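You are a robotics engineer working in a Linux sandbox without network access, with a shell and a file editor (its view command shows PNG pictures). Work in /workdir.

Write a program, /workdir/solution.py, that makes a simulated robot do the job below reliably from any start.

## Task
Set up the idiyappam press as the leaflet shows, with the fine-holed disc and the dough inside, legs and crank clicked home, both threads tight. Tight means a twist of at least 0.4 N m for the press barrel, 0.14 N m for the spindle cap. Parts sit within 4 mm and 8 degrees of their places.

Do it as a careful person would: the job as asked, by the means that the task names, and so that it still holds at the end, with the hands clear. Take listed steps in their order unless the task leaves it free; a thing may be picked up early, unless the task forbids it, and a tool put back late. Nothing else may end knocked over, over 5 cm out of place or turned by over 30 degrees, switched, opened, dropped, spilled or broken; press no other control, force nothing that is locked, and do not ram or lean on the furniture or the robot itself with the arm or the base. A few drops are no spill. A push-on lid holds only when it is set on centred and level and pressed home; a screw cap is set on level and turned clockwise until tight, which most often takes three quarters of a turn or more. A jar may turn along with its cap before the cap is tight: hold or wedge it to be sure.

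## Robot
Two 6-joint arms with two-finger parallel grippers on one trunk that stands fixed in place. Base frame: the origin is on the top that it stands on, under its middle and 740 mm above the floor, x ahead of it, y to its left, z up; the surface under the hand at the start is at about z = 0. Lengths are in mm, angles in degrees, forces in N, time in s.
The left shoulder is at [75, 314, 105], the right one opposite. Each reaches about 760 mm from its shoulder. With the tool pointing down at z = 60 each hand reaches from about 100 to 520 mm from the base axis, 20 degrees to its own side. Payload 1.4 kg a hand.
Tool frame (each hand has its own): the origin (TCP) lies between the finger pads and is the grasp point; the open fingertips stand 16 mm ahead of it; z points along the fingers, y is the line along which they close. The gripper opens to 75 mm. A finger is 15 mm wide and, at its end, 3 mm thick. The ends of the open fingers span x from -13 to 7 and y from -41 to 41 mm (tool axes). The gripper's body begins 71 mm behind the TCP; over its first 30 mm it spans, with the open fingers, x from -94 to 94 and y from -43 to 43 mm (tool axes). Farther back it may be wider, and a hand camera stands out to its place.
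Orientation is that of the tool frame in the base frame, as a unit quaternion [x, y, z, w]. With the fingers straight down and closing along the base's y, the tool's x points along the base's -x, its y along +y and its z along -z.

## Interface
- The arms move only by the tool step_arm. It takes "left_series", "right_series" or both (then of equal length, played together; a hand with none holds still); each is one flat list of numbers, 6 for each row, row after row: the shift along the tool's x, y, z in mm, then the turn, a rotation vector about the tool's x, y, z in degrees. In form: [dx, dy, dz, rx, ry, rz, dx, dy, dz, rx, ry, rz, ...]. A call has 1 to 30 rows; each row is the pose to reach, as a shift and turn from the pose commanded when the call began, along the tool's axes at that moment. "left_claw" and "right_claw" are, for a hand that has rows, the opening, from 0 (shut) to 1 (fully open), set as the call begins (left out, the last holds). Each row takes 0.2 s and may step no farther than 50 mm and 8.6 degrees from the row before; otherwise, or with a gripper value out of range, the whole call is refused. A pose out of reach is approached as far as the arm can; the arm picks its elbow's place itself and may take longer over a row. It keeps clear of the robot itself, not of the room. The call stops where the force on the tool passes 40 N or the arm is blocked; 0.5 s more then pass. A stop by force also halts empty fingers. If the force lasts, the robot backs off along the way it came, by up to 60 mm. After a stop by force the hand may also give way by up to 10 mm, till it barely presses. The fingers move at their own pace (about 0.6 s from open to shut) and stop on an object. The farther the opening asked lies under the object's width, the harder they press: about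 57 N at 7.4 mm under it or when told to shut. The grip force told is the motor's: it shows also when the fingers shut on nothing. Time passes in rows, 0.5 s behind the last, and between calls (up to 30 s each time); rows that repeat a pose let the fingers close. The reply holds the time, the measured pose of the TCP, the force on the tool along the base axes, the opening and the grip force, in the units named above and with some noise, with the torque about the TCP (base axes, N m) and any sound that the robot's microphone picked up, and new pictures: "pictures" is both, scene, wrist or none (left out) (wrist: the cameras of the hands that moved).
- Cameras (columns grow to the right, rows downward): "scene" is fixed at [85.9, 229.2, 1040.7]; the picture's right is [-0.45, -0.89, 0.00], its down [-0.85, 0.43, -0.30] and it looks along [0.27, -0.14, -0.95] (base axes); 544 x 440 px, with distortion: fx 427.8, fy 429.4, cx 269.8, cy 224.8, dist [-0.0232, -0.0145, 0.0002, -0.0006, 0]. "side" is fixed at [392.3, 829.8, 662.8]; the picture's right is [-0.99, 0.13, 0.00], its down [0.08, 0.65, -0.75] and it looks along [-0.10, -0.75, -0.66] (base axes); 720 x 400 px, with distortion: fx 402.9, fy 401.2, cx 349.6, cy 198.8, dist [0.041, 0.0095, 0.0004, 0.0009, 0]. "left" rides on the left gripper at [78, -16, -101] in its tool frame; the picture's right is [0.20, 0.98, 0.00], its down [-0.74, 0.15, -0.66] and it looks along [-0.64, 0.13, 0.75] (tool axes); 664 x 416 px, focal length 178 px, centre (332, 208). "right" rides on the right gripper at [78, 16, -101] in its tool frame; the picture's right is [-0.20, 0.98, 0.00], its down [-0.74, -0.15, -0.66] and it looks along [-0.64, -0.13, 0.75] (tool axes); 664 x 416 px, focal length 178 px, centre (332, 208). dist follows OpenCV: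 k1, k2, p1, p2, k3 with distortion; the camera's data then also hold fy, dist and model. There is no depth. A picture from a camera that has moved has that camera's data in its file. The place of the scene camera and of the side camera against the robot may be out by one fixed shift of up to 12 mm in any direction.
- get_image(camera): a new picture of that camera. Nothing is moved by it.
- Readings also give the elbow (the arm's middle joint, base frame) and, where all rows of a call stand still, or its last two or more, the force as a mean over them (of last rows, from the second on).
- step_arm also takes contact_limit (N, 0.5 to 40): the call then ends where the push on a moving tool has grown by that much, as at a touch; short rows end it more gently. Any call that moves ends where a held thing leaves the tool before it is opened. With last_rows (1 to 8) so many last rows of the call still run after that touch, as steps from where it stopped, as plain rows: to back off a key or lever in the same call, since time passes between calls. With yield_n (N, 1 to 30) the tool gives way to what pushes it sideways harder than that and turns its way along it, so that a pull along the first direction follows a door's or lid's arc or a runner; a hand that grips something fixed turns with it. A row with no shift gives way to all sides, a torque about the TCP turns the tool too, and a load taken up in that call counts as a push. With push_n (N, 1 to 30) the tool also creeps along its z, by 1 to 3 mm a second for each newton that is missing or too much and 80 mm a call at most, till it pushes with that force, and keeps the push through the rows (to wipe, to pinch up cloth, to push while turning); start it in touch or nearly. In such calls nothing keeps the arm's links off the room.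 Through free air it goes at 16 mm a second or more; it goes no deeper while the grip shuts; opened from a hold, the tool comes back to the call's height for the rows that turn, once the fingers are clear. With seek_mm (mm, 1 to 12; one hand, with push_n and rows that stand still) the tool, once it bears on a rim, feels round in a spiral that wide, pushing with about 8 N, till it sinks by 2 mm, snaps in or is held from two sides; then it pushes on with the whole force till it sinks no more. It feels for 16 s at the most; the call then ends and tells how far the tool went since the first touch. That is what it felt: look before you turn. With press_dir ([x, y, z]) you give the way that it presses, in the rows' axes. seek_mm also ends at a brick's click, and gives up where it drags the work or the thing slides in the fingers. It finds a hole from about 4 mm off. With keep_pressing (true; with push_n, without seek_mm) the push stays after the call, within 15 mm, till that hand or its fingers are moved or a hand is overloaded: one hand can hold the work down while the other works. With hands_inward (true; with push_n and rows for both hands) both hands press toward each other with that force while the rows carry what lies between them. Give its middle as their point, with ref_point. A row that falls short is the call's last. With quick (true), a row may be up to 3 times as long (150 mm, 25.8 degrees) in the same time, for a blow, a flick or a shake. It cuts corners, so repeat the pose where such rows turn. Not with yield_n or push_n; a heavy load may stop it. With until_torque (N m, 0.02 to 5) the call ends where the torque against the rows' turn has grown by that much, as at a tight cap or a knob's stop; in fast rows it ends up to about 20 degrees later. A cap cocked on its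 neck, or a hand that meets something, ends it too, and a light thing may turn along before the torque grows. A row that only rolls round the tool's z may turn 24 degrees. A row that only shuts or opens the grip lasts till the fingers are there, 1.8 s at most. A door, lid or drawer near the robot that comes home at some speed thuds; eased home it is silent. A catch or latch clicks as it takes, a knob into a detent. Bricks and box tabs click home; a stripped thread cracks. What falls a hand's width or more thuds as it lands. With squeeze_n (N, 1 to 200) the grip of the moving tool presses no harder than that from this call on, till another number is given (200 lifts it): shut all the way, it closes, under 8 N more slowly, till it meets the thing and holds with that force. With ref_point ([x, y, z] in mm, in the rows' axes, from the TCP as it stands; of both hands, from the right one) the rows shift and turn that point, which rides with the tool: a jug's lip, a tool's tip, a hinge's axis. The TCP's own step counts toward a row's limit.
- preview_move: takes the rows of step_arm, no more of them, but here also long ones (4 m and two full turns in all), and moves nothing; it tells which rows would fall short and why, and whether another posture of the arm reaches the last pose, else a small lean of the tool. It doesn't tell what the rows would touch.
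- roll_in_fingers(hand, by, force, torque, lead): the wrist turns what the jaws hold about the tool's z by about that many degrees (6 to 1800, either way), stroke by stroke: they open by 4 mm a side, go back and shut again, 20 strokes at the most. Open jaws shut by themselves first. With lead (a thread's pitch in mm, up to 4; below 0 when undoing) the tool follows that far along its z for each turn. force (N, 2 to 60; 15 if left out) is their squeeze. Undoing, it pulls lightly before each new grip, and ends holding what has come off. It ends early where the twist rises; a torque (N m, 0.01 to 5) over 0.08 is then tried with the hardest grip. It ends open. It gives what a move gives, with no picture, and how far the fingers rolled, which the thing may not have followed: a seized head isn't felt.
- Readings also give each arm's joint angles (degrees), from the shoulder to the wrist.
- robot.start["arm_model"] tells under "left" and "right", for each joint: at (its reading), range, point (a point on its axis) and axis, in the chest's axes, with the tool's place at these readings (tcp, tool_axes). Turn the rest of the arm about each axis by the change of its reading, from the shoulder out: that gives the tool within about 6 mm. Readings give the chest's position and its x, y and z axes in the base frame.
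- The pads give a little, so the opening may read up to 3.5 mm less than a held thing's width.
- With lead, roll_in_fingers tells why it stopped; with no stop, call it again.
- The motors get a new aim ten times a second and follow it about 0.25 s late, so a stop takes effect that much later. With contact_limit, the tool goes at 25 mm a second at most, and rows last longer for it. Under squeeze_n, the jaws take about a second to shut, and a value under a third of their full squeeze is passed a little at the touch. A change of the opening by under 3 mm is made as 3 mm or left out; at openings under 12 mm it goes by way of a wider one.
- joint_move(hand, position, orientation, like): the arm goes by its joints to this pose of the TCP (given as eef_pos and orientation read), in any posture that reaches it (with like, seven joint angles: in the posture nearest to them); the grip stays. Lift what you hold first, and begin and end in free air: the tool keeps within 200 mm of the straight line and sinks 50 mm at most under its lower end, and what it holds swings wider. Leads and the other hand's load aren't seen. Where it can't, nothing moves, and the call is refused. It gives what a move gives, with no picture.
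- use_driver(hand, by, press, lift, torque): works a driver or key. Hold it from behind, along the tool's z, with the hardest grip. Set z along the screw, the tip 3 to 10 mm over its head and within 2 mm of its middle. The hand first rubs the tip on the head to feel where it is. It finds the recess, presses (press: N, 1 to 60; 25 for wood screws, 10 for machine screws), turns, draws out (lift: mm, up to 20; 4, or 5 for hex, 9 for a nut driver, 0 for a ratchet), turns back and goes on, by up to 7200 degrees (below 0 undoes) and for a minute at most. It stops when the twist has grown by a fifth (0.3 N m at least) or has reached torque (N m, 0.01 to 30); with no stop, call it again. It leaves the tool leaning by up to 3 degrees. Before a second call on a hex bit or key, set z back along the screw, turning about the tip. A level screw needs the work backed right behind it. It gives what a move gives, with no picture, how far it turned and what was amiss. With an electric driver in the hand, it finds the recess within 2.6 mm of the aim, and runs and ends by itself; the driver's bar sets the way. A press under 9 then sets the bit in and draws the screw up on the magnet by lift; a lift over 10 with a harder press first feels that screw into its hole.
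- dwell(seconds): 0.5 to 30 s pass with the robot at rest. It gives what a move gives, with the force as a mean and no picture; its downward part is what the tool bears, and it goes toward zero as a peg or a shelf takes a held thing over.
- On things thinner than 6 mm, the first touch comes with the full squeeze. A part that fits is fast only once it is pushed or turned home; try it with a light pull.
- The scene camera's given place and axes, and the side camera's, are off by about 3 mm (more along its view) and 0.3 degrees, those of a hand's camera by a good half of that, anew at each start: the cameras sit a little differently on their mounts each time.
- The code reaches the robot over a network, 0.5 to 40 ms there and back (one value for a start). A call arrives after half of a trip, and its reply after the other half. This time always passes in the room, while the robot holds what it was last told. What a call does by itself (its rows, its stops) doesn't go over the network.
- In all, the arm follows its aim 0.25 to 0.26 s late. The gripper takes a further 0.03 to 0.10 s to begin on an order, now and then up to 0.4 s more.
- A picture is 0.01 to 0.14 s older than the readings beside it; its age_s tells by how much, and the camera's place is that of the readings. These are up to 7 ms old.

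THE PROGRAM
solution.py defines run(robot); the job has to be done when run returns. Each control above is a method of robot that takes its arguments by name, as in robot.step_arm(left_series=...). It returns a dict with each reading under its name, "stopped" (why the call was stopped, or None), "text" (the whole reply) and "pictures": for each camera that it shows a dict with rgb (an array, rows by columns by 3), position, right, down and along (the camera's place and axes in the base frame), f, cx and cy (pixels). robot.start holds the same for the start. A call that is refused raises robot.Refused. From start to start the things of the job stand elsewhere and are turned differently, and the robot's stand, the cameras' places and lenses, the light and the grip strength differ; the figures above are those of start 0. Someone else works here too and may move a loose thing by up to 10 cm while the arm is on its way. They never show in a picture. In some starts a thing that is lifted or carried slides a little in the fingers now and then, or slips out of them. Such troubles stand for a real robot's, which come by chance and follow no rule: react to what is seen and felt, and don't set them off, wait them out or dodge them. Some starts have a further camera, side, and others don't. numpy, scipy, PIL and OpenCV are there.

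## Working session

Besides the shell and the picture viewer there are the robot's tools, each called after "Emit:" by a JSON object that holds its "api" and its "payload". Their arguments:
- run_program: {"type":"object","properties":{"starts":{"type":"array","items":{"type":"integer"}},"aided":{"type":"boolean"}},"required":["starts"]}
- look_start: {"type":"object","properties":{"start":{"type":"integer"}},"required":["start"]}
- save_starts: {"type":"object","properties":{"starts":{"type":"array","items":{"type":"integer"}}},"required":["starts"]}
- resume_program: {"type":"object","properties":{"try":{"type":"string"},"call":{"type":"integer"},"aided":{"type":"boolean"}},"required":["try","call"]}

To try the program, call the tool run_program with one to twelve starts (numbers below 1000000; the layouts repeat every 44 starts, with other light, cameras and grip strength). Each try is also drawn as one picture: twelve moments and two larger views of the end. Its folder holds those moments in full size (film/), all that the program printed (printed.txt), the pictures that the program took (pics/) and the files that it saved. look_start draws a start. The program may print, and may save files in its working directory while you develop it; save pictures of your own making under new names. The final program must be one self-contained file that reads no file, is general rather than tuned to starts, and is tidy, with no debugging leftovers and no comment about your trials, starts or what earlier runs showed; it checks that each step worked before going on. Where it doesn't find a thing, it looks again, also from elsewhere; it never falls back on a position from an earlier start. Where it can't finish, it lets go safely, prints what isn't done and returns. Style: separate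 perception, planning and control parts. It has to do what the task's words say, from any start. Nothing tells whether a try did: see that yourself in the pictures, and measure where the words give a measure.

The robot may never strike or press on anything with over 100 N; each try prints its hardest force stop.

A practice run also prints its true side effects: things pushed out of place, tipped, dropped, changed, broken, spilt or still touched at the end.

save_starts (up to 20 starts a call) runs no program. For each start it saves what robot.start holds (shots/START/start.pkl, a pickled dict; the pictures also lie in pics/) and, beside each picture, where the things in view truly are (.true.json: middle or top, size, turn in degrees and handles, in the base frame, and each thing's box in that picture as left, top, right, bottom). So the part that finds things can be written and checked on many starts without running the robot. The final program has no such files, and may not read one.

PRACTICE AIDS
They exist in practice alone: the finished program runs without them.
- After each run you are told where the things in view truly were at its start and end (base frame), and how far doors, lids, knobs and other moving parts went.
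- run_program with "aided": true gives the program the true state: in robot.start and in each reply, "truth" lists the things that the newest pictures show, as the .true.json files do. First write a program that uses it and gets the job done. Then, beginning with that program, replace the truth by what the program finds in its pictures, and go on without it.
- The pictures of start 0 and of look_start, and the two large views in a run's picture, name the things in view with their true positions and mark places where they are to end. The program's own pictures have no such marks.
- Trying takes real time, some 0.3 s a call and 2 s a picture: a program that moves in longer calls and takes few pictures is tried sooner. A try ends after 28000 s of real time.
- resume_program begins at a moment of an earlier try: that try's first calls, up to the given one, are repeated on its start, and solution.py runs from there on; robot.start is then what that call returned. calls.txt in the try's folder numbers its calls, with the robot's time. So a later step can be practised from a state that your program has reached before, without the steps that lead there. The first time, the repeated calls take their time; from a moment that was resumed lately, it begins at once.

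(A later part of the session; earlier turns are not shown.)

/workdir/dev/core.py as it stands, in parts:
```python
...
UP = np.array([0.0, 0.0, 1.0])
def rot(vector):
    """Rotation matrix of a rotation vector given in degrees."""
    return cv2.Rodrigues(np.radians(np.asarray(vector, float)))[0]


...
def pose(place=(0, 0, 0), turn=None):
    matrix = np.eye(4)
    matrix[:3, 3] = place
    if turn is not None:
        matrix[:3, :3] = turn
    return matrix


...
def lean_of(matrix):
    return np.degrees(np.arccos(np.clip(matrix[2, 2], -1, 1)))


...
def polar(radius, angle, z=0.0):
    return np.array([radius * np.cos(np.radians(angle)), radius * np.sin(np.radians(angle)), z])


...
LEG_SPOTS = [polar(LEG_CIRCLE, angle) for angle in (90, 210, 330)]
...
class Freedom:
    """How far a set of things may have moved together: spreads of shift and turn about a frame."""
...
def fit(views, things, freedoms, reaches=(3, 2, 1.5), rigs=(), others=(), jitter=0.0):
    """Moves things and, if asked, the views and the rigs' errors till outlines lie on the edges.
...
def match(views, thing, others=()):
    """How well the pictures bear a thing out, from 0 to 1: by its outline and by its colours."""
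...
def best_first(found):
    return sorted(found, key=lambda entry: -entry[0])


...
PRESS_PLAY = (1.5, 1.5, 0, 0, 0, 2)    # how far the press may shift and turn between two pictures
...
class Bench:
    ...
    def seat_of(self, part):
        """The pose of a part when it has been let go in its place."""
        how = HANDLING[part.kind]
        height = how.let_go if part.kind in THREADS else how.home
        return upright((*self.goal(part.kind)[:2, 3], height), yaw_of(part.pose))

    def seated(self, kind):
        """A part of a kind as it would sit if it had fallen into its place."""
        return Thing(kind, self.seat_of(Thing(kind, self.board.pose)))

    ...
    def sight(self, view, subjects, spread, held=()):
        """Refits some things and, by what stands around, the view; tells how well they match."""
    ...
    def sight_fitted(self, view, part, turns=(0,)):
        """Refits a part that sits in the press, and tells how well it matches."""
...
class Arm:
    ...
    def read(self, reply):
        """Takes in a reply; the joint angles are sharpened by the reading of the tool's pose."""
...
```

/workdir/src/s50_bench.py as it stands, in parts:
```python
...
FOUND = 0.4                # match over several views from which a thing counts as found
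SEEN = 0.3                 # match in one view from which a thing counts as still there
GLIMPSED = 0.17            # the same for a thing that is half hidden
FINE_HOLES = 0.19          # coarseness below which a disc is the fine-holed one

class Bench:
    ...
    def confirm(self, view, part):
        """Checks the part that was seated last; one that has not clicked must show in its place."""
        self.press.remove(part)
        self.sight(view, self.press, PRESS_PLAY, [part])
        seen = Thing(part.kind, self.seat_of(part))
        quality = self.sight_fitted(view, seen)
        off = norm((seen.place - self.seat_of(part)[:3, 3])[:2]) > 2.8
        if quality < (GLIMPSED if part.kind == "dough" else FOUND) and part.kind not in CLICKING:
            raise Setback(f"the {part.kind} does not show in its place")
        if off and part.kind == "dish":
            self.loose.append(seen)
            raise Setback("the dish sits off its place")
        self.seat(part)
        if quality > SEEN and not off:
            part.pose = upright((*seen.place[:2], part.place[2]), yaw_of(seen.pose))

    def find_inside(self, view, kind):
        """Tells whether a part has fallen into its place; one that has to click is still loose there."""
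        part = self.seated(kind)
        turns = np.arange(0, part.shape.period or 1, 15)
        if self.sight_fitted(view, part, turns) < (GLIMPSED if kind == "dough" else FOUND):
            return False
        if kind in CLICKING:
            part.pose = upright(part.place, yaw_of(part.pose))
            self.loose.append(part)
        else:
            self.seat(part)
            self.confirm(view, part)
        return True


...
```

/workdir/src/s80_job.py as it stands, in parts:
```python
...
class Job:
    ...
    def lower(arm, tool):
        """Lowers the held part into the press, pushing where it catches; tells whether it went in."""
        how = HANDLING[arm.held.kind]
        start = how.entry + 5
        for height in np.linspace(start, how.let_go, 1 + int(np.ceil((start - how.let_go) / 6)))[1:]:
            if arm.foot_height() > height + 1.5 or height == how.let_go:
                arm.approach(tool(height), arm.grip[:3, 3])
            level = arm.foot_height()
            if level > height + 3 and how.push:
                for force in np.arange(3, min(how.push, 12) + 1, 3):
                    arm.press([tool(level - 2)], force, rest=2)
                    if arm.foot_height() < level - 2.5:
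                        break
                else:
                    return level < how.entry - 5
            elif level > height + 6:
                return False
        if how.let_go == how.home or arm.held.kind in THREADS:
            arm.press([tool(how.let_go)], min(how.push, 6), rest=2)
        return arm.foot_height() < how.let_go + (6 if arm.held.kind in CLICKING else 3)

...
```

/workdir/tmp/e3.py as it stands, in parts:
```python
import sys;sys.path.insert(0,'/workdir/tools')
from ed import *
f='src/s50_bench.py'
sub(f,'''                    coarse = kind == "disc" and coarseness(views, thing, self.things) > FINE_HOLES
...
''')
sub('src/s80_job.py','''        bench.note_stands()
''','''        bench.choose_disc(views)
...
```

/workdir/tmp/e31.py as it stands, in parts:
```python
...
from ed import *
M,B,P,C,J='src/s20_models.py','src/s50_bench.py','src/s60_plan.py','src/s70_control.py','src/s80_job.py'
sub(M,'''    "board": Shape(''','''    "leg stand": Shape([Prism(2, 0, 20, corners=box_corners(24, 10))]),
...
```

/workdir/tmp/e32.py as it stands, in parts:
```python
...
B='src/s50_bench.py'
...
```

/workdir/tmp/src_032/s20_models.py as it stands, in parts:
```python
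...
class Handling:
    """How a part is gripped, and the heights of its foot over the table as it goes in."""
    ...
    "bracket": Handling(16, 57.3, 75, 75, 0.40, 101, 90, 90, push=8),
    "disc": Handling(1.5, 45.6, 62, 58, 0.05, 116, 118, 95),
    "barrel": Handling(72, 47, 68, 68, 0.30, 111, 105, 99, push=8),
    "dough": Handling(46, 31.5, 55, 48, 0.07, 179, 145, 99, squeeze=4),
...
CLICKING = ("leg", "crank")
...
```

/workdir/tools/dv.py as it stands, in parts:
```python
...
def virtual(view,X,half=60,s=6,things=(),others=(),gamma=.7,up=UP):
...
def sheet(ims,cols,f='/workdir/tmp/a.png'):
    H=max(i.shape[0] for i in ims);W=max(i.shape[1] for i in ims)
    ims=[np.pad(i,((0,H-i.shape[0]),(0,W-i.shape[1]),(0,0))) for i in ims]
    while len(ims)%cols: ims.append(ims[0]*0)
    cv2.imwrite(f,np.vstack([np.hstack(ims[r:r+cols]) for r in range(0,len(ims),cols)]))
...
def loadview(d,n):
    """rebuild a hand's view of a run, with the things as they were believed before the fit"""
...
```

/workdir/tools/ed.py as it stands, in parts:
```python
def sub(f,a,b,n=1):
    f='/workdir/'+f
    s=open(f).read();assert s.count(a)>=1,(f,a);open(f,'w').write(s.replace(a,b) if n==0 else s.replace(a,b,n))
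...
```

```bash
cd /workdir; export OMP_NUM_THREADS=1; cat > tmp/p3.py <<'E'
import sys;sys.path.insert(0,'tools')
from dv import *
import re
ims=[]
def test(d,n,show=False):
    v=loadview(d,n);B=v.bench
    B.press=[t for t in B.press if t.kind!='disc'];B.stands=[]
    B.holes=LEG_SPOTS
    B.sight(v,B.press,PRESS_PLAY)
    part=B.seated('disc');q0=B.sight_fitted(v,part)
    res=[]
    for a in range(0,360,45):
      for tilt,up in ((28,10),):
        p=B.seated('disc');p.pose=p.pose@pose(up*UP,rot(polar(tilt,a)))@pose(-2*UP)
        fit([v],[p],[Freedom([p],(2,2,3,6,6,0))],(4,2.5,1.5),others=B.press);res.append((match([v],p,B.press),p))
    q,p=best_first(res)[0];print(d,n,round(q0,2),round(q,2),p.place-B.seat_of(p)[:3,3],round(lean_of(p.pose)))
    if show: ims.append(virtual(v,p.place+8*UP,45,4,[p],B.press))
for n in (201,233,269): test('033_start238',n,True)
for d in ('033_start176','033_start223','033_start226','033_start227'):
    t=open(f'runs/{d}/out.txt').read()
    test(d,int(re.search(r'(\d+) +sight_fitted \S+ disc',t).group(1)),len(ims)<4)
    test(d,int(re.search(r'(\d+) +sight_fitted \S+ bracket',t).group(1)),len(ims)<6)
sheet(ims,3)
E
python tmp/p3.py
```

```text
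033_start238 201 0.32 0.61 [0.07 2.87 7.99] 29
033_start238 233 0.38 0.49 [0.89 1.5  9.5 ] 30
033_start238 269 0.42 0.5 [1.24 0.07 9.12] 13
033_start176 234 0.73 0.57 [-2.53 -1.03 10.45] 14
033_start176 213 0.24 0.36 [-3.47 -1.43 12.41] 19
033_start223 212 0.59 0.47 [ 0.47 -1.94 11.61] 21
033_start223 190 0.21 0.37 [-3.92  2.19 14.98] 19
033_start226 205 0.6 0.56 [-3.21 -0.53 10.72] 21
033_start226 181 0.22 0.36 [-2.68 -0.89 10.34] 23
033_start227 204 0.59 0.55 [-1.01  2.5  10.83] 27
033_start227 185 0.23 0.35 [-3.03  0.84 16.68] 4
```

View /workdir/tmp/a.png

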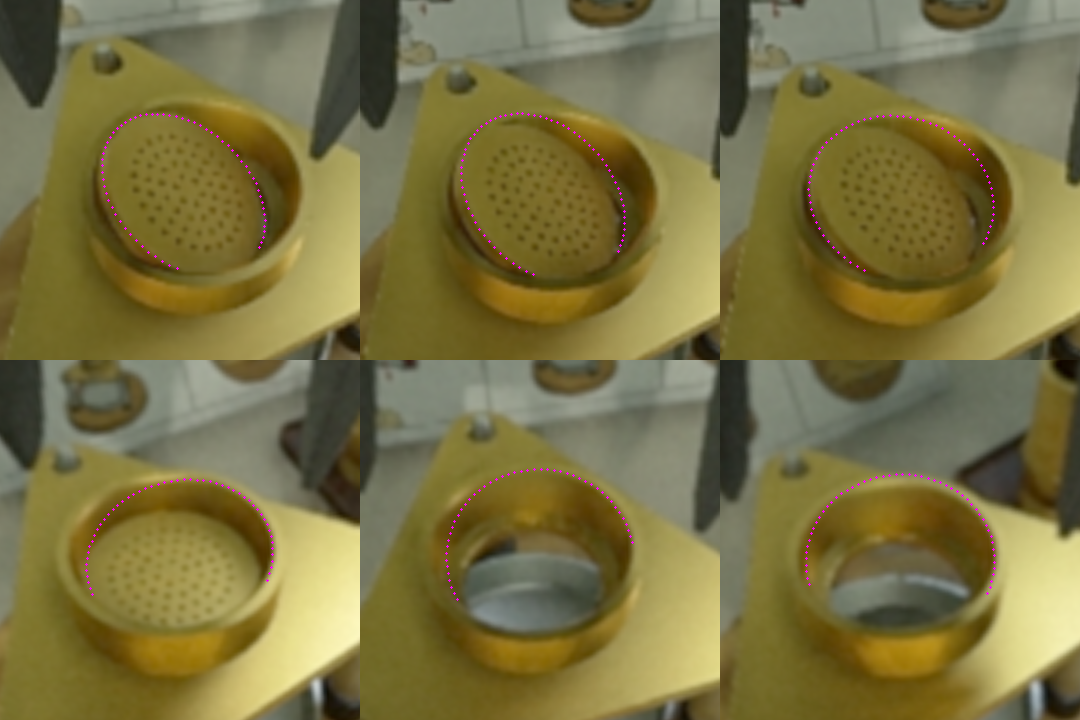

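```bash
cd /workdir; export OMP_NUM_THREADS=1; cat > tmp/e4.py <<'E'
import sys;sys.path.insert(0,'/workdir/tools')
from ed import *
sub('src/s20_models.py','Handling(1.5, 45.6, 62, 58, 0.05, 116, 118, 95)','Handling(4.0, 45.6, 62, 58, 0.05, 113, 113, 95)')
sub('src/s20_models.py','111, 105, 99, push=8','111, 105, 99, push=12')
f='src/s50_bench.py'
sub(f,'FINE_HOLES =','''INSIDE = {"dough": GLIMPSED, "disc": SEEN}    # the same for the parts that sit deep in the press
FINE_HOLES =''')
sub(f,'quality < (GLIMPSED if part.kind == "dough" else FOUND) and','quality < INSIDE.get(part.kind, FOUND) and')
sub(f,'< (GLIMPSED if kind == "dough" else FOUND):','< INSIDE.get(kind, FOUND):')
sub('src/s80_job.py','how.let_go + (6 if arm.held.kind in CLICKING else 3)','how.let_go + (3 if how.push and arm.held.kind not in CLICKING else 6)')
E
python tmp/e4.py; python tools/build.py dev/wrap.py; for s in 223 239; do grep -E "TRUE-taken" runs/033_start$s/out.txt | awk -v s=$s '($1>405&&$1<440)||($1>635&&s==239)' | cut -c1-130; done; awk '$1>=408 && $1<=445' runs/033_start223/out.txt | grep -vE "sight_press|TRUE" | cut -c1-170
```

```text
 413  TRUE-taken [-3.4 -0.7 -4.9] tilt 12 1.65 TRUE-grip [ 0.2 -0.3 -0.6] 6.77
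 416  TRUE-taken [-6.6 -0.2 -3.2] tilt 6 4.35 TRUE-grip [-4.3  0.4  2.5] 0.44
 422  TRUE-taken [-9.2 -0.7 -5.7] tilt 12 7.2 TRUE-grip [-3.6 -0.2  1.6] 3.73
 425  TRUE-taken [-10.7   0.4  -5.2] tilt 10 10.07 TRUE-grip [-4.7  1.1  1.9] 1.44
 406  TRUE-taken [-0.7  0.4 -1.1] tilt 1 0.35 TRUE-grip [-0.5  0.4 -1.3] 0.56
 409  TRUE-taken [-0.7  1.   0.1] tilt 0 0.7 TRUE-grip [-0.4  1.  -0. ] 0.67
 433  TRUE-taken [-0.3  0.7 -5.4] tilt 0 0.19 TRUE-grip [-0.2  0.9 -0.6] 0.46
 436  TRUE-taken [ 0.1  0.1 -5.2] tilt 0 0.16 TRUE-grip [ 0.4  0.4 -0.5] 0.2
 640  TRUE-taken [ 0.  -0.3 -1.8] tilt 1 0.47 TRUE-grip [ 3.3 -0.3  0.1] 11.54
 643  TRUE-taken [-3.7 -0.4 -3.8] tilt 11 11.5 TRUE-grip [-3.3 -0.5 -3.5] 10.57
 408  approach z 167.29 miss [3.5 4.5 3.5] [ 1.1 -1.   0.2] F [4.6 4.4 4. ] gap 29.1
 409  approach z 161.71 miss [4.2 4.8 4.6] [ 1.1 -1.1  0.2] F [2.7 4.1 2.7] gap 29.1
 410  approach z 156.14 miss [4.  4.5 2.9] [ 1.2 -0.9  0.1] F [3.7 4.1 2.8] gap 29.1
 411  approach z 150.57 miss [3.6 4.1 7.2] [ 1.3 -1.   0.1] F [5.6 5.1 7.3] gap 29.1
 413  sight_held 0.41 [-1.1 -1.6 -1.2] [-1.4  1.2  0.1] 0.51 [-2.3 -2.9 -4.2] [-3.7  3.6 -0. ]
 414  approach z 189.0 miss [-3.9 -2.  -2.5] [-0.2  1.1  0.2] F [3.1 3.2 3.3] gap 29.1
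 415  approach z 184.0 miss [-2.5 -2.5 -2.7] [-0.4  0.8 -0.1] F [2.9 0.9 1.8] gap 29.1
 416  sight_held 0.37 [-0.4 -0.9 -0.3] [-0.9  0.6 -0.1] 0.52 [-1.3 -2.  -5.7] [-3.5  3.2 -0.5]
 417  approach z 178.43 miss [-0.9 -1.5 -2.3] [-0.4  0.1 -0.5] F [3.4 1.3 2.8] gap 29.1
 418  approach z 172.86 miss [-0.7  0.   0.2] [-0.3 -0.1 -0.3] F [2.2 2.5 3.1] gap 29.1
 419  approach z 167.29 miss [0.2 0.4 5.8] [ 0.4 -1.  -0.5] F [2.5 3.  3.7] gap 29.1
 420  approach z 161.71 miss [5.5 5.2 6.2] [ 1.5 -1.3 -0.5] F [0.3 0.6 1.5] gap 29.1
 422  sight_held 0.28 [ 0.2 -0.5  0.3] [-0.5 -0.  -0.1] 0.51 [-3.6 -4.2 -7.2] [-7.7  7.6  0.6]
 423  approach z 189.0 miss [-1.3 -0.8 -1.5] [-0.6  0.2  0.4] F [3.1 2.3 3.5] gap 29.1
 424  approach z 184.0 miss [-2.1  1.1 -2.2] [-0.7  0.4  0.6] F [3.  2.3 2.5] gap 29.1
 425  sight_held 0.31 [-0.1 -0.6 -0.2] [-0.6  0.2 -0.1] 0.53 [-3.9 -4.6 -7.1] [-8.2  8.   0.4]
 426  approach z 178.43 miss [-0.5 -0.3 -1.5] [-0.5 -0.3  0.3] F [0.8 2.2 1.4] gap 29.1
 427  approach z 172.86 miss [-0.6 -0.3 -0.7] [-0.5 -0.3  0.3] F [2.4 2.  2.7] gap 29.1
 428  approach z 167.29 miss [1.1 1.1 3.8] [ 0.1 -0.9  0.3] F [2.5 3.  2.8] gap 29.1
 429  approach z 161.71 miss [4.8 3.  3. ] [ 0.5 -1.4  0.2] F [2.9 3.3 1.7] gap 29.1
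 430  approach z 156.14 miss [4.1 2.8 4.1] [ 0.  -1.5  0.3] F [3.7 2.3 1.6] gap 29.1
 431  approach z 150.57 miss [3.4 3.9 1.2] [ 0.5 -0.7  0.5] F [2.3 2.4 1.5] gap 29.1
 432  approach z 145.0 miss [3.5 3.2 2. ] [ 0.4 -0.7  0.4] F [3.2 3.6 1.3] gap 29.1
 433  press 0.0 hd 43.68 lag 0.2 miss [-0.4  0.8  0.5] z 147.55 F [-1.  -1.7 -1.2] M 0.0 gap 29.1
 434  fingers 48 -> 48.3
 436  sight_fitted 0.37 dough@[336.4 -40.7  99.3] err[-7.6 -1.7  0.3] yaw-0.0 tilt 0.7/0 off [0.7 0.7 0.3]
 436  === STEP 9 piston clock 731.7 cpu 108.84
 437  travel right [ 304.9 -275.    68. ] 6 22 gap 29.1
 438  sight_part 0.78 piston@[ 304.9 -274.9    4.2] err[-7.1 -1.9  0.2] yaw-0.0 tilt 0.0/0 trim [ 1.2  2.5 -1.  -0.6  0.5  0.5]
 439  approach z 45.19 miss [-1.9 -0.8 -1.1] [-0.2  0.6 -0.1] F [-1.2  0.3  1.9] gap 29.1
 440  approach z 33.19 miss [-2.2 -0.2  0. ] [-0.   0.2  0.1] F [ 1.1 -0.4  1.2] gap 29.1
 441  sight_part 0.78 piston@[ 304.5 -275.     4.4] err[-7.5 -2.   0.4] yaw-0.0 tilt 0.0/0 trim [-0.3  3.9 -1.5 -1.1  0.6  0.7]
 442  approach z 28.36 miss [-1.7 -0.4 -0.1] [-0.1  0.2 -0. ] F [ 0.6 -1.1  1.5] gap 29.1
 443  approach z 23.36 miss [-1.5  0.3 -1. ] [-0.   0.3  0. ] F [-1.9 -1.1  1.3] gap 29.1
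 444  fingers 0 -> 11.7
```

Emit:
{"api": "run_program", "payload": {"starts": [265,266,268,269,272,273,274,275], "aided": true}}

```text
start 265: the program ran to its end; ended at 814 s after 408 calls; force stops 0; side effects: none; picture: runs/034_start265/film.png
truly, at the start (base frame, mm): round press board middle [365.0, 161.0, 10.0], turned -95.0 degrees; noodle dish middle [311.0, 539.0, 14.0], turned -92.0 degrees; three-cornered bracket middle [311.0, 386.0, 15.0], turned -92.0 degrees; fine-holed disc middle [268.0, -91.0, 16.0], turned -90.0 degrees; rice dough roll middle [359.0, -3.0, 31.0], turned -90.0 degrees; brass piston middle [353.0, -81.0, 16.0], turned -90.0 degrees; press leg middle [449.0, 554.0, 54.0], turned -92.0 degrees; press leg middle [448.0, 499.0, 54.0], turned -92.0 degrees; press leg middle [446.0, 444.0, 54.0], turned -92.0 degrees; press barrel middle [443.0, -28.0, 44.0], turned -90.0 degrees; spindle cap middle [442.0, -142.0, 39.0], turned -90.0 degrees; press crank middle [352.0, -188.0, 23.0], turned -90.0 degrees; slotted disc middle [267.0, -171.0, 16.0], turned -90.0 degrees; dark tray middle [348.0, 453.0, 10.0], turned -92.0 degrees; dark tray middle [358.0, -111.0, 7.0], turned -90.0 degrees; star-holed disc middle [268.0, -11.0, 16.0], turned -90.0 degrees
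truly, at the end (base frame, mm): round press board middle [365.0, 161.0, 10.0], turned -95.0 degrees; noodle dish middle [366.0, 162.0, 30.0], turned -161.0 degrees; three-cornered bracket middle [380.0, 159.0, 101.0], turned -95.0 degrees; fine-holed disc middle [268.0, -91.0, 16.0], turned -90.0 degrees; rice dough roll middle [359.0, -3.0, 31.0], turned -90.0 degrees; brass piston middle [353.0, -81.0, 16.0], turned -90.0 degrees; press leg middle [329.0, 110.0, 54.0], turned -161.0 degrees; press leg middle [339.0, 217.0, 54.0], turned -120.0 degrees; press leg middle [427.0, 156.0, 54.0], turned -135.0 degrees; press barrel middle [443.0, -28.0, 44.0], turned -90.0 degrees; spindle cap middle [442.0, -142.0, 39.0], turned -90.0 degrees; press crank middle [352.0, -188.0, 23.0], turned -90.0 degrees; dark tray middle [348.0, 453.0, 10.0], turned -92.0 degrees
Setback (set in the disc): no arm can bring the disc to its place
Setback (set in the disc): no arm can bring the disc to its place
Setback (set in the disc): no arm can bring the disc to its place
Setback (set in the disc): no arm can bring the disc to its place
Setback (set in the disc): no arm can bring the disc to its place
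Setback (set in the disc): no arm can bring the disc to its place
Setback (set in the disc): no arm can bring the disc to its place
Setback (set in the disc): no arm can bring the disc to its place
Not done: set in the disc, set in the barrel, screw the barrel tight, set in the dough, set in the piston, set in the cap, screw the cap tight, set in the crank

start 266: the program ran to its end; ended at 960 s after 477 calls; force stops 0; side effects: none; picture: runs/034_start266/film.png
truly, at the start (base frame, mm): round press board middle [331.0, 168.0, 10.0], turned -96.0 degrees; noodle dish middle [295.0, 528.0, 14.0], turned -85.0 degrees; three-cornered bracket middle [315.0, 376.0, 15.0], turned -85.0 degrees; fine-holed disc middle [244.0, -91.0, 16.0], turned -84.0 degrees; rice dough roll middle [325.0, 6.0, 31.0], turned -84.0 degrees; brass piston middle [328.0, -73.0, 16.0], turned -84.0 degrees; press leg middle [430.0, 561.0, 54.0], turned -85.0 degrees; press leg middle [435.0, 506.0, 54.0], turned -85.0 degrees; press leg middle [441.0, 451.0, 54.0], turned -85.0 degrees; press barrel middle [412.0, -10.0, 44.0], turned -84.0 degrees; spindle cap middle [423.0, -123.0, 39.0], turned -84.0 degrees; press crank middle [338.0, -179.0, 23.0], turned -84.0 degrees; slotted disc middle [252.0, -171.0, 16.0], turned -84.0 degrees; dark tray middle [335.0, -102.0, 7.0], turned -84.0 degrees; dark tray middle [343.0, 447.0, 10.0], turned -85.0 degrees; star-holed disc middle [236.0, -11.0, 16.0], turned -84.0 degrees
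truly, at the end (base frame, mm): round press board middle [331.0, 168.0, 10.0], turned -96.0 degrees; noodle dish middle [329.0, 169.0, 30.0], turned -154.0 degrees; three-cornered bracket middle [346.0, 167.0, 101.0], turned -95.0 degrees; fine-holed disc middle [244.0, -91.0, 16.0], turned -84.0 degrees; rice dough roll middle [325.0, 6.0, 31.0], turned -84.0 degrees; brass piston middle [328.0, -73.0, 16.0], turned -84.0 degrees; press leg middle [393.0, 162.0, 54.0], turned -157.0 degrees; press leg middle [305.0, 225.0, 54.0], turned -145.0 degrees; press leg middle [295.0, 118.0, 54.0], turned -144.0 degrees; press barrel middle [412.0, -10.0, 44.0], turned -84.0 degrees; spindle cap middle [423.0, -123.0, 39.0], turned -84.0 degrees; press crank middle [338.0, -179.0, 23.0], turned -84.0 degrees; dark tray middle [343.0, 447.0, 10.0], turned -85.0 degrees; slotted disc middle [252.0, -171.0, 16.0], turned -84.0 degrees
Setback (set in the dish): the dish sits off its place
Setback (set in the disc): no arm can bring the disc to its place
Setback (set in the disc): no arm can bring the disc to its place
Setback (set in the disc): no arm can bring the disc to its place
Setback (set in the disc): no arm can bring the disc to its place
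Setback (set in the disc): no arm can bring the disc to its place
Setback (set in the disc): no arm can bring the disc to its place
Setback (set in the disc): no arm can bring the disc to its place
Setback (set in the disc): no arm can bring the disc to its place
Not done: set in the disc, set in the barrel, screw the barrel tight, set in the dough, set in the piston, set in the cap, screw the cap tight, set in the crank

start 268: the program ran to its end; ended at 837 s after 415 calls; force stops 0; side effects: none; picture: runs/034_start268/film.png
truly, at the start (base frame, mm): round press board middle [297.0, 121.0, 10.0], turned -89.0 degrees; noodle dish middle [257.0, 516.0, 14.0], turned -96.0 degrees; three-cornered bracket middle [245.0, 364.0, 15.0], turned -96.0 degrees; fine-holed disc middle [197.0, -124.0, 16.0], turned -93.0 degrees; rice dough roll middle [292.0, -41.0, 31.0], turned -93.0 degrees; brass piston middle [283.0, -119.0, 16.0], turned -93.0 degrees; press leg middle [396.0, 521.0, 54.0], turned -96.0 degrees; press leg middle [390.0, 466.0, 54.0], turned -96.0 degrees; press leg middle [384.0, 411.0, 54.0], turned -96.0 degrees; press barrel middle [376.0, -70.0, 44.0], turned -93.0 degrees; spindle cap middle [369.0, -184.0, 39.0], turned -93.0 degrees; press crank middle [276.0, -226.0, 23.0], turned -93.0 degrees; dark tray middle [287.0, 427.0, 10.0], turned -96.0 degrees; dark tray middle [286.0, -149.0, 7.0], turned -93.0 degrees; slotted disc middle [193.0, -204.0, 16.0], turned -93.0 degrees; press leaflet middle [567.0, 98.0, 133.0], turned -90.0 degrees
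truly, at the end (base frame, mm): round press board middle [297.0, 121.0, 10.0], turned -90.0 degrees; noodle dish middle [298.0, 122.0, 30.0], turned -168.0 degrees; three-cornered bracket middle [290.0, 107.0, 101.0], turned 150.0 degrees; fine-holed disc middle [197.0, -124.0, 16.0], turned -93.0 degrees; rice dough roll middle [292.0, -41.0, 31.0], turned -93.0 degrees; brass piston middle [283.0, -119.0, 16.0], turned -93.0 degrees; press leg middle [266.0, 174.0, 54.0], turned -166.0 degrees; press leg middle [267.0, 67.0, 54.0], turned -153.0 degrees; press leg middle [359.0, 121.0, 54.0], turned -146.0 degrees; press barrel middle [376.0, -70.0, 44.0], turned -93.0 degrees; spindle cap middle [369.0, -184.0, 39.0], turned -93.0 degrees; press crank middle [276.0, -226.0, 23.0], turned -93.0 degrees; dark tray middle [287.0, 427.0, 10.0], turned -96.0 degrees; slotted disc middle [193.0, -204.0, 16.0], turned -93.0 degrees
Setback (set in the disc): no arm can bring the disc to its place
Setback (set in the disc): no arm can bring the disc to its place
Setback (set in the disc): no arm can bring the disc to its place
Setback (set in the disc): no arm can bring the disc to its place
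Setback (set in the disc): no arm can bring the disc to its place
Setback (set in the disc): no arm can bring the disc to its place
Setback (set in the disc): no arm can bring the disc to its place
Setback (set in the disc): no arm can bring the disc to its place
Not done: set in the disc, set in the barrel, screw the barrel tight, set in the dough, set in the piston, set in the cap, screw the cap tight, set in the crank

start 269: the program ran to its end; ended at 867 s after 430 calls; force stops 0; side effects: none; picture: runs/034_start269/film.png
truly, at the start (base frame, mm): round press board middle [328.0, -125.0, 10.0], turned -107.0 degrees; noodle dish middle [280.0, 266.0, 14.0], turned -101.0 degrees; three-cornered bracket middle [257.0, 115.0, 15.0], turned -101.0 degrees; fine-holed disc middle [268.0, -385.0, 16.0], turned -87.0 degrees; rice dough roll middle [352.0, -292.0, 31.0], turned -87.0 degrees; brass piston middle [352.0, -371.0, 16.0], turned -87.0 degrees; press leg middle [419.0, 260.0, 54.0], turned -101.0 degrees; press leg middle [409.0, 206.0, 54.0], turned -101.0 degrees; press leg middle [399.0, 152.0, 54.0], turned -101.0 degrees; press barrel middle [439.0, -312.0, 44.0], turned -87.0 degrees; spindle cap middle [445.0, -425.0, 39.0], turned -87.0 degrees; press crank middle [358.0, -478.0, 23.0], turned -87.0 degrees; dark tray middle [359.0, -400.0, 7.0], turned -87.0 degrees; star-holed disc middle [263.0, -306.0, 16.0], turned -87.0 degrees; dark tray middle [304.0, 175.0, 10.0], turned -101.0 degrees; slotted disc middle [272.0, -465.0, 16.0], turned -87.0 degrees
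truly, at the end (base frame, mm): round press board middle [328.0, -125.0, 10.0], turned -107.0 degrees; noodle dish middle [328.0, -127.0, 30.0], turned 162.0 degrees; three-cornered bracket middle [343.0, -130.0, 101.0], turned -106.0 degrees; fine-holed disc middle [268.0, -385.0, 16.0], turned -87.0 degrees; rice dough roll middle [352.0, -292.0, 31.0], turned -87.0 degrees; brass piston middle [352.0, -371.0, 16.0], turned -87.0 degrees; press leg middle [283.0, -168.0, 54.0], turned -159.0 degrees; press leg middle [314.0, -65.0, 54.0], turned -141.0 degrees; press leg middle [388.0, -143.0, 54.0], turned -131.0 degrees; press barrel middle [439.0, -312.0, 44.0], turned -87.0 degrees; spindle cap middle [445.0, -425.0, 39.0], turned -87.0 degrees; press crank middle [358.0, -478.0, 23.0], turned -87.0 degrees; slotted disc middle [272.0, -465.0, 16.0], turned -87.0 degrees; star-holed disc middle [263.0, -306.0, 16.0], turned -87.0 degrees; dark tray middle [359.0, -400.0, 7.0], turned -87.0 degrees
Setback (set in the disc): no arm can bring the disc to its place
Setback (set in the disc): no arm can bring the disc to its place
Setback (set in the disc): no arm can bring the disc to its place
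Setback (set in the disc): no arm can bring the disc to its place
Setback (set in the disc): no arm can bring the disc to its place
Setback (set in the disc): no arm can bring the disc to its place
Setback (set in the disc): no arm can bring the disc to its place
Setback (set in the disc): no arm can bring the disc to its place
Not done: set in the disc, set in the barrel, screw the barrel tight, set in the dough, set in the piston, set in the cap, screw the cap tight, set in the crank

start 272: the program ran to its end; ended at 989 s after 532 calls; force stops 0; side effects: none; picture: runs/034_start272/film.png
truly, at the start (base frame, mm): round press board middle [364.0, 67.0, 10.0], turned -100.0 degrees; noodle dish middle [278.0, 442.0, 14.0], turned -91.0 degrees; three-cornered bracket middle [281.0, 289.0, 15.0], turned -91.0 degrees; fine-holed disc middle [274.0, -188.0, 16.0], turned -91.0 degrees; rice dough roll middle [366.0, -102.0, 31.0], turned -91.0 degrees; brass piston middle [359.0, -180.0, 16.0], turned -91.0 degrees; press leg middle [417.0, 459.0, 54.0], turned -91.0 degrees; press leg middle [416.0, 404.0, 54.0], turned -91.0 degrees; press leg middle [415.0, 349.0, 54.0], turned -91.0 degrees; press barrel middle [450.0, -128.0, 44.0], turned -91.0 degrees; spindle cap middle [448.0, -241.0, 39.0], turned -91.0 degrees; press crank middle [357.0, -287.0, 23.0], turned -91.0 degrees; dark tray middle [317.0, 356.0, 10.0], turned -91.0 degrees; dark tray middle [363.0, -210.0, 7.0], turned -91.0 degrees; slotted disc middle [272.0, -268.0, 16.0], turned -91.0 degrees; star-holed disc middle [275.0, -108.0, 16.0], turned -91.0 degrees
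truly, at the end (base frame, mm): round press board middle [364.0, 67.0, 10.0], turned -100.0 degrees; noodle dish middle [363.0, 67.0, 30.0], turned -149.0 degrees; three-cornered bracket middle [380.0, 64.0, 101.0], turned -100.0 degrees; fine-holed disc middle [274.0, -188.0, 16.0], turned -91.0 degrees; rice dough roll middle [366.0, -102.0, 31.0], turned -91.0 degrees; brass piston middle [359.0, -180.0, 16.0], turned -91.0 degrees; press leg middle [324.0, 19.0, 54.0], turned -163.0 degrees; press leg middle [342.0, 125.0, 54.0], turned -140.0 degrees; press leg middle [425.0, 57.0, 54.0], turned -133.0 degrees; press barrel middle [450.0, -128.0, 44.0], turned -91.0 degrees; spindle cap middle [448.0, -241.0, 39.0], turned -91.0 degrees; press crank middle [357.0, -287.0, 23.0], turned -91.0 degrees; dark tray middle [317.0, 356.0, 10.0], turned -91.0 degrees; slotted disc middle [272.0, -268.0, 16.0], turned -91.0 degrees
Setback (set in leg 3): the leg does not show in the fingers
Setback (set in the dish): the dish sits off its place
Setback (set in the disc): no arm can bring the disc to its place
Setback (set in the disc): no arm can bring the disc to its place
Setback (set in the disc): no arm can bring the disc to its place
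Setback (set in the disc): no arm can bring the disc to its place
Setback (set in the disc): no arm can bring the disc to its place
Setback (set in the disc): no arm can bring the disc to its place
Setback (set in the disc): no arm can bring the disc to its place
Setback (set in the disc): no arm can bring the disc to its place
Not done: set in the disc, set in the barrel, screw the barrel tight, set in the dough, set in the piston, set in the cap, screw the cap tight, set in the crank

start 273: the program ran to its end; ended at 831 s after 421 calls; force stops 0; side effects: none; picture: runs/034_start273/film.png
truly, at the start (base frame, mm): round press board middle [311.0, -114.0, 10.0], turned -85.0 degrees; noodle dish middle [301.0, 244.0, 14.0], turned -93.0 degrees; three-cornered bracket middle [300.0, 91.0, 15.0], turned -93.0 degrees; fine-holed disc middle [257.0, -369.0, 16.0], turned -98.0 degrees; rice dough roll middle [358.0, -294.0, 31.0], turned -98.0 degrees; brass piston middle [343.0, -370.0, 16.0], turned -98.0 degrees; press leg middle [440.0, 258.0, 54.0], turned -93.0 degrees; press leg middle [437.0, 203.0, 54.0], turned -93.0 degrees; press leg middle [435.0, 149.0, 54.0], turned -93.0 degrees; press barrel middle [439.0, -329.0, 44.0], turned -98.0 degrees; spindle cap middle [423.0, -442.0, 39.0], turned -98.0 degrees; press crank middle [328.0, -477.0, 23.0], turned -98.0 degrees; star-holed disc middle [268.0, -289.0, 16.0], turned -98.0 degrees; dark tray middle [343.0, -401.0, 7.0], turned -98.0 degrees; dark tray middle [337.0, 158.0, 10.0], turned -93.0 degrees; slotted disc middle [246.0, -448.0, 16.0], turned -98.0 degrees
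truly, at the end (base frame, mm): round press board middle [310.0, -113.0, 10.0], turned -84.0 degrees; noodle dish middle [308.0, -113.0, 30.0], turned -168.0 degrees; three-cornered bracket middle [326.0, -112.0, 101.0], turned -85.0 degrees; fine-holed disc middle [257.0, -369.0, 16.0], turned -98.0 degrees; rice dough roll middle [358.0, -294.0, 31.0], turned -98.0 degrees; brass piston middle [343.0, -370.0, 16.0], turned -98.0 degrees; press leg middle [274.0, -63.0, 54.0], turned -145.0 degrees; press leg middle [285.0, -170.0, 54.0], turned -141.0 degrees; press leg middle [372.0, -107.0, 54.0], turned -137.0 degrees; press barrel middle [439.0, -329.0, 44.0], turned -98.0 degrees; spindle cap middle [423.0, -442.0, 39.0], turned -98.0 degrees; press crank middle [328.0, -477.0, 23.0], turned -98.0 degrees; slotted disc middle [246.0, -448.0, 16.0], turned -98.0 degrees; dark tray middle [343.0, -401.0, 7.0], turned -98.0 degrees; star-holed disc middle [268.0, -289.0, 16.0], turned -98.0 degrees
Setback (set in the disc): no arm can bring the disc to its place
Setback (set in the disc): no arm can bring the disc to its place
Setback (set in the disc): no arm can bring the disc to its place
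Setback (set in the disc): no arm can bring the disc to its place
Setback (set in the disc): no arm can bring the disc to its place
Setback (set in the disc): no arm can bring the disc to its place
Setback (set in the disc): no arm can bring the disc to its place
Setback (set in the disc): no arm can bring the disc to its place
Not done: set in the disc, set in the barrel, screw the barrel tight, set in the dough, set in the piston, set in the cap, screw the cap tight, set in the crank

start 274: the program ran to its end; ended at 1015 s after 555 calls; force stops 0; side effects: none; picture: runs/034_start274/film.png
truly, at the start (base frame, mm): round press board middle [323.0, -145.0, 10.0], turned -90.0 degrees; noodle dish middle [294.0, 252.0, 14.0], turned -92.0 degrees; three-cornered bracket middle [293.0, 99.0, 15.0], turned -92.0 degrees; fine-holed disc middle [244.0, -385.0, 16.0], turned -97.0 degrees; rice dough roll middle [344.0, -310.0, 31.0], turned -97.0 degrees; brass piston middle [329.0, -386.0, 16.0], turned -97.0 degrees; press leg middle [432.0, 267.0, 54.0], turned -92.0 degrees; press leg middle [430.0, 212.0, 54.0], turned -92.0 degrees; press leg middle [428.0, 157.0, 54.0], turned -92.0 degrees; press barrel middle [425.0, -344.0, 44.0], turned -97.0 degrees; spindle cap middle [411.0, -457.0, 39.0], turned -97.0 degrees; press crank middle [316.0, -493.0, 23.0], turned -97.0 degrees; dark tray middle [330.0, 165.0, 10.0], turned -92.0 degrees; star-holed disc middle [254.0, -306.0, 16.0], turned -97.0 degrees; dark tray middle [331.0, -417.0, 7.0], turned -97.0 degrees; press leaflet middle [603.0, -166.0, 133.0], turned -91.0 degrees
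truly, at the end (base frame, mm): round press board middle [322.0, -143.0, 10.0], turned -90.0 degrees; noodle dish middle [324.0, -142.0, 30.0], turned -107.0 degrees; three-cornered bracket middle [337.0, -143.0, 101.0], turned -90.0 degrees; fine-holed disc middle [244.0, -385.0, 16.0], turned -97.0 degrees; rice dough roll middle [344.0, -310.0, 31.0], turned -97.0 degrees; brass piston middle [329.0, -386.0, 16.0], turned -97.0 degrees; press leg middle [290.0, -196.0, 54.0], turned -147.0 degrees; press leg middle [291.0, -89.0, 54.0], turned -138.0 degrees; press leg middle [384.0, -143.0, 54.0], turned -125.0 degrees; press barrel middle [425.0, -344.0, 44.0], turned -97.0 degrees; spindle cap middle [411.0, -457.0, 39.0], turned -97.0 degrees; press crank middle [316.0, -493.0, 23.0], turned -97.0 degrees; slotted disc middle [234.0, -465.0, 16.0], turned -97.0 degrees; dark tray middle [331.0, -417.0, 7.0], turned -97.0 degrees; star-holed disc middle [254.0, -306.0, 16.0], turned -97.0 degrees
Setback (set in the bracket): the bracket does not go in
Setback (set in the disc): no arm can bring the disc to its place
Setback (set in the disc): no arm can bring the disc to its place
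Setback (set in the disc): no arm can bring the disc to its place
Setback (set in the disc): no arm can bring the disc to its place
Setback (set in the disc): no arm can bring the disc to its place
Setback (set in the disc): no arm can bring the disc to its place
Setback (set in the disc): no arm can bring the disc to its place
Setback (set in the disc): no arm can bring the disc to its place
Not done: set in the disc, set in the barrel, screw the barrel tight, set in the dough, set in the piston, set in the cap, screw the cap tight, set in the crank

start 275: the program ran to its end; ended at 786 s after 405 calls; force stops 0; side effects: none; picture: runs/034_start275/film.png
truly, at the start (base frame, mm): round press board middle [308.0, 152.0, 10.0], turned -95.0 degrees; noodle dish middle [317.0, 532.0, 14.0], turned -99.0 degrees; three-cornered bracket middle [297.0, 381.0, 15.0], turned -99.0 degrees; fine-holed disc middle [276.0, -89.0, 16.0], turned -91.0 degrees; rice dough roll middle [367.0, -2.0, 31.0], turned -91.0 degrees; brass piston middle [361.0, -80.0, 16.0], turned -91.0 degrees; press leg middle [456.0, 530.0, 54.0], turned -99.0 degrees; press leg middle [447.0, 475.0, 54.0], turned -99.0 degrees; press leg middle [438.0, 421.0, 54.0], turned -99.0 degrees; press barrel middle [452.0, -27.0, 44.0], turned -91.0 degrees; spindle cap middle [450.0, -141.0, 39.0], turned -91.0 degrees; press crank middle [359.0, -187.0, 23.0], turned -91.0 degrees; slotted disc middle [274.0, -169.0, 16.0], turned -91.0 degrees; dark tray middle [365.0, -110.0, 7.0], turned -91.0 degrees; dark tray middle [342.0, 442.0, 10.0], turned -99.0 degrees; star-holed disc middle [277.0, -9.0, 16.0], turned -91.0 degrees
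truly, at the end (base frame, mm): round press board middle [308.0, 151.0, 10.0], turned -95.0 degrees; noodle dish middle [309.0, 152.0, 30.0], turned -172.0 degrees; three-cornered bracket middle [323.0, 151.0, 101.0], turned -95.0 degrees; fine-holed disc middle [276.0, -89.0, 16.0], turned -91.0 degrees; rice dough roll middle [367.0, -2.0, 31.0], turned -91.0 degrees; brass piston middle [361.0, -80.0, 16.0], turned -91.0 degrees; press leg middle [272.0, 101.0, 54.0], turned -174.0 degrees; press leg middle [282.0, 208.0, 54.0], turned -132.0 degrees; press leg middle [370.0, 146.0, 54.0], turned -144.0 degrees; press barrel middle [452.0, -27.0, 44.0], turned -91.0 degrees; spindle cap middle [450.0, -141.0, 39.0], turned -91.0 degrees; press crank middle [359.0, -187.0, 23.0], turned -91.0 degrees; dark tray middle [342.0, 442.0, 10.0], turned -99.0 degrees; slotted disc middle [274.0, -169.0, 16.0], turned -91.0 degrees
Setback (set in the disc): no arm can bring the disc to its place
Setback (set in the disc): no arm can bring the disc to its place
Setback (set in the disc): no arm can bring the disc to its place
Setback (set in the disc): no arm can bring the disc to its place
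Setback (set in the disc): no arm can bring the disc to its place
Setback (set in the disc): no arm can bring the disc to its place
Setback (set in the disc): no arm can bring the disc to its place
Setback (set in the disc): no arm can bring the disc to its place
Not done: set in the disc, set in the barrel, screw the barrel tight, set in the dough, set in the piston, set in the cap, screw the cap tight, set in the crank
```

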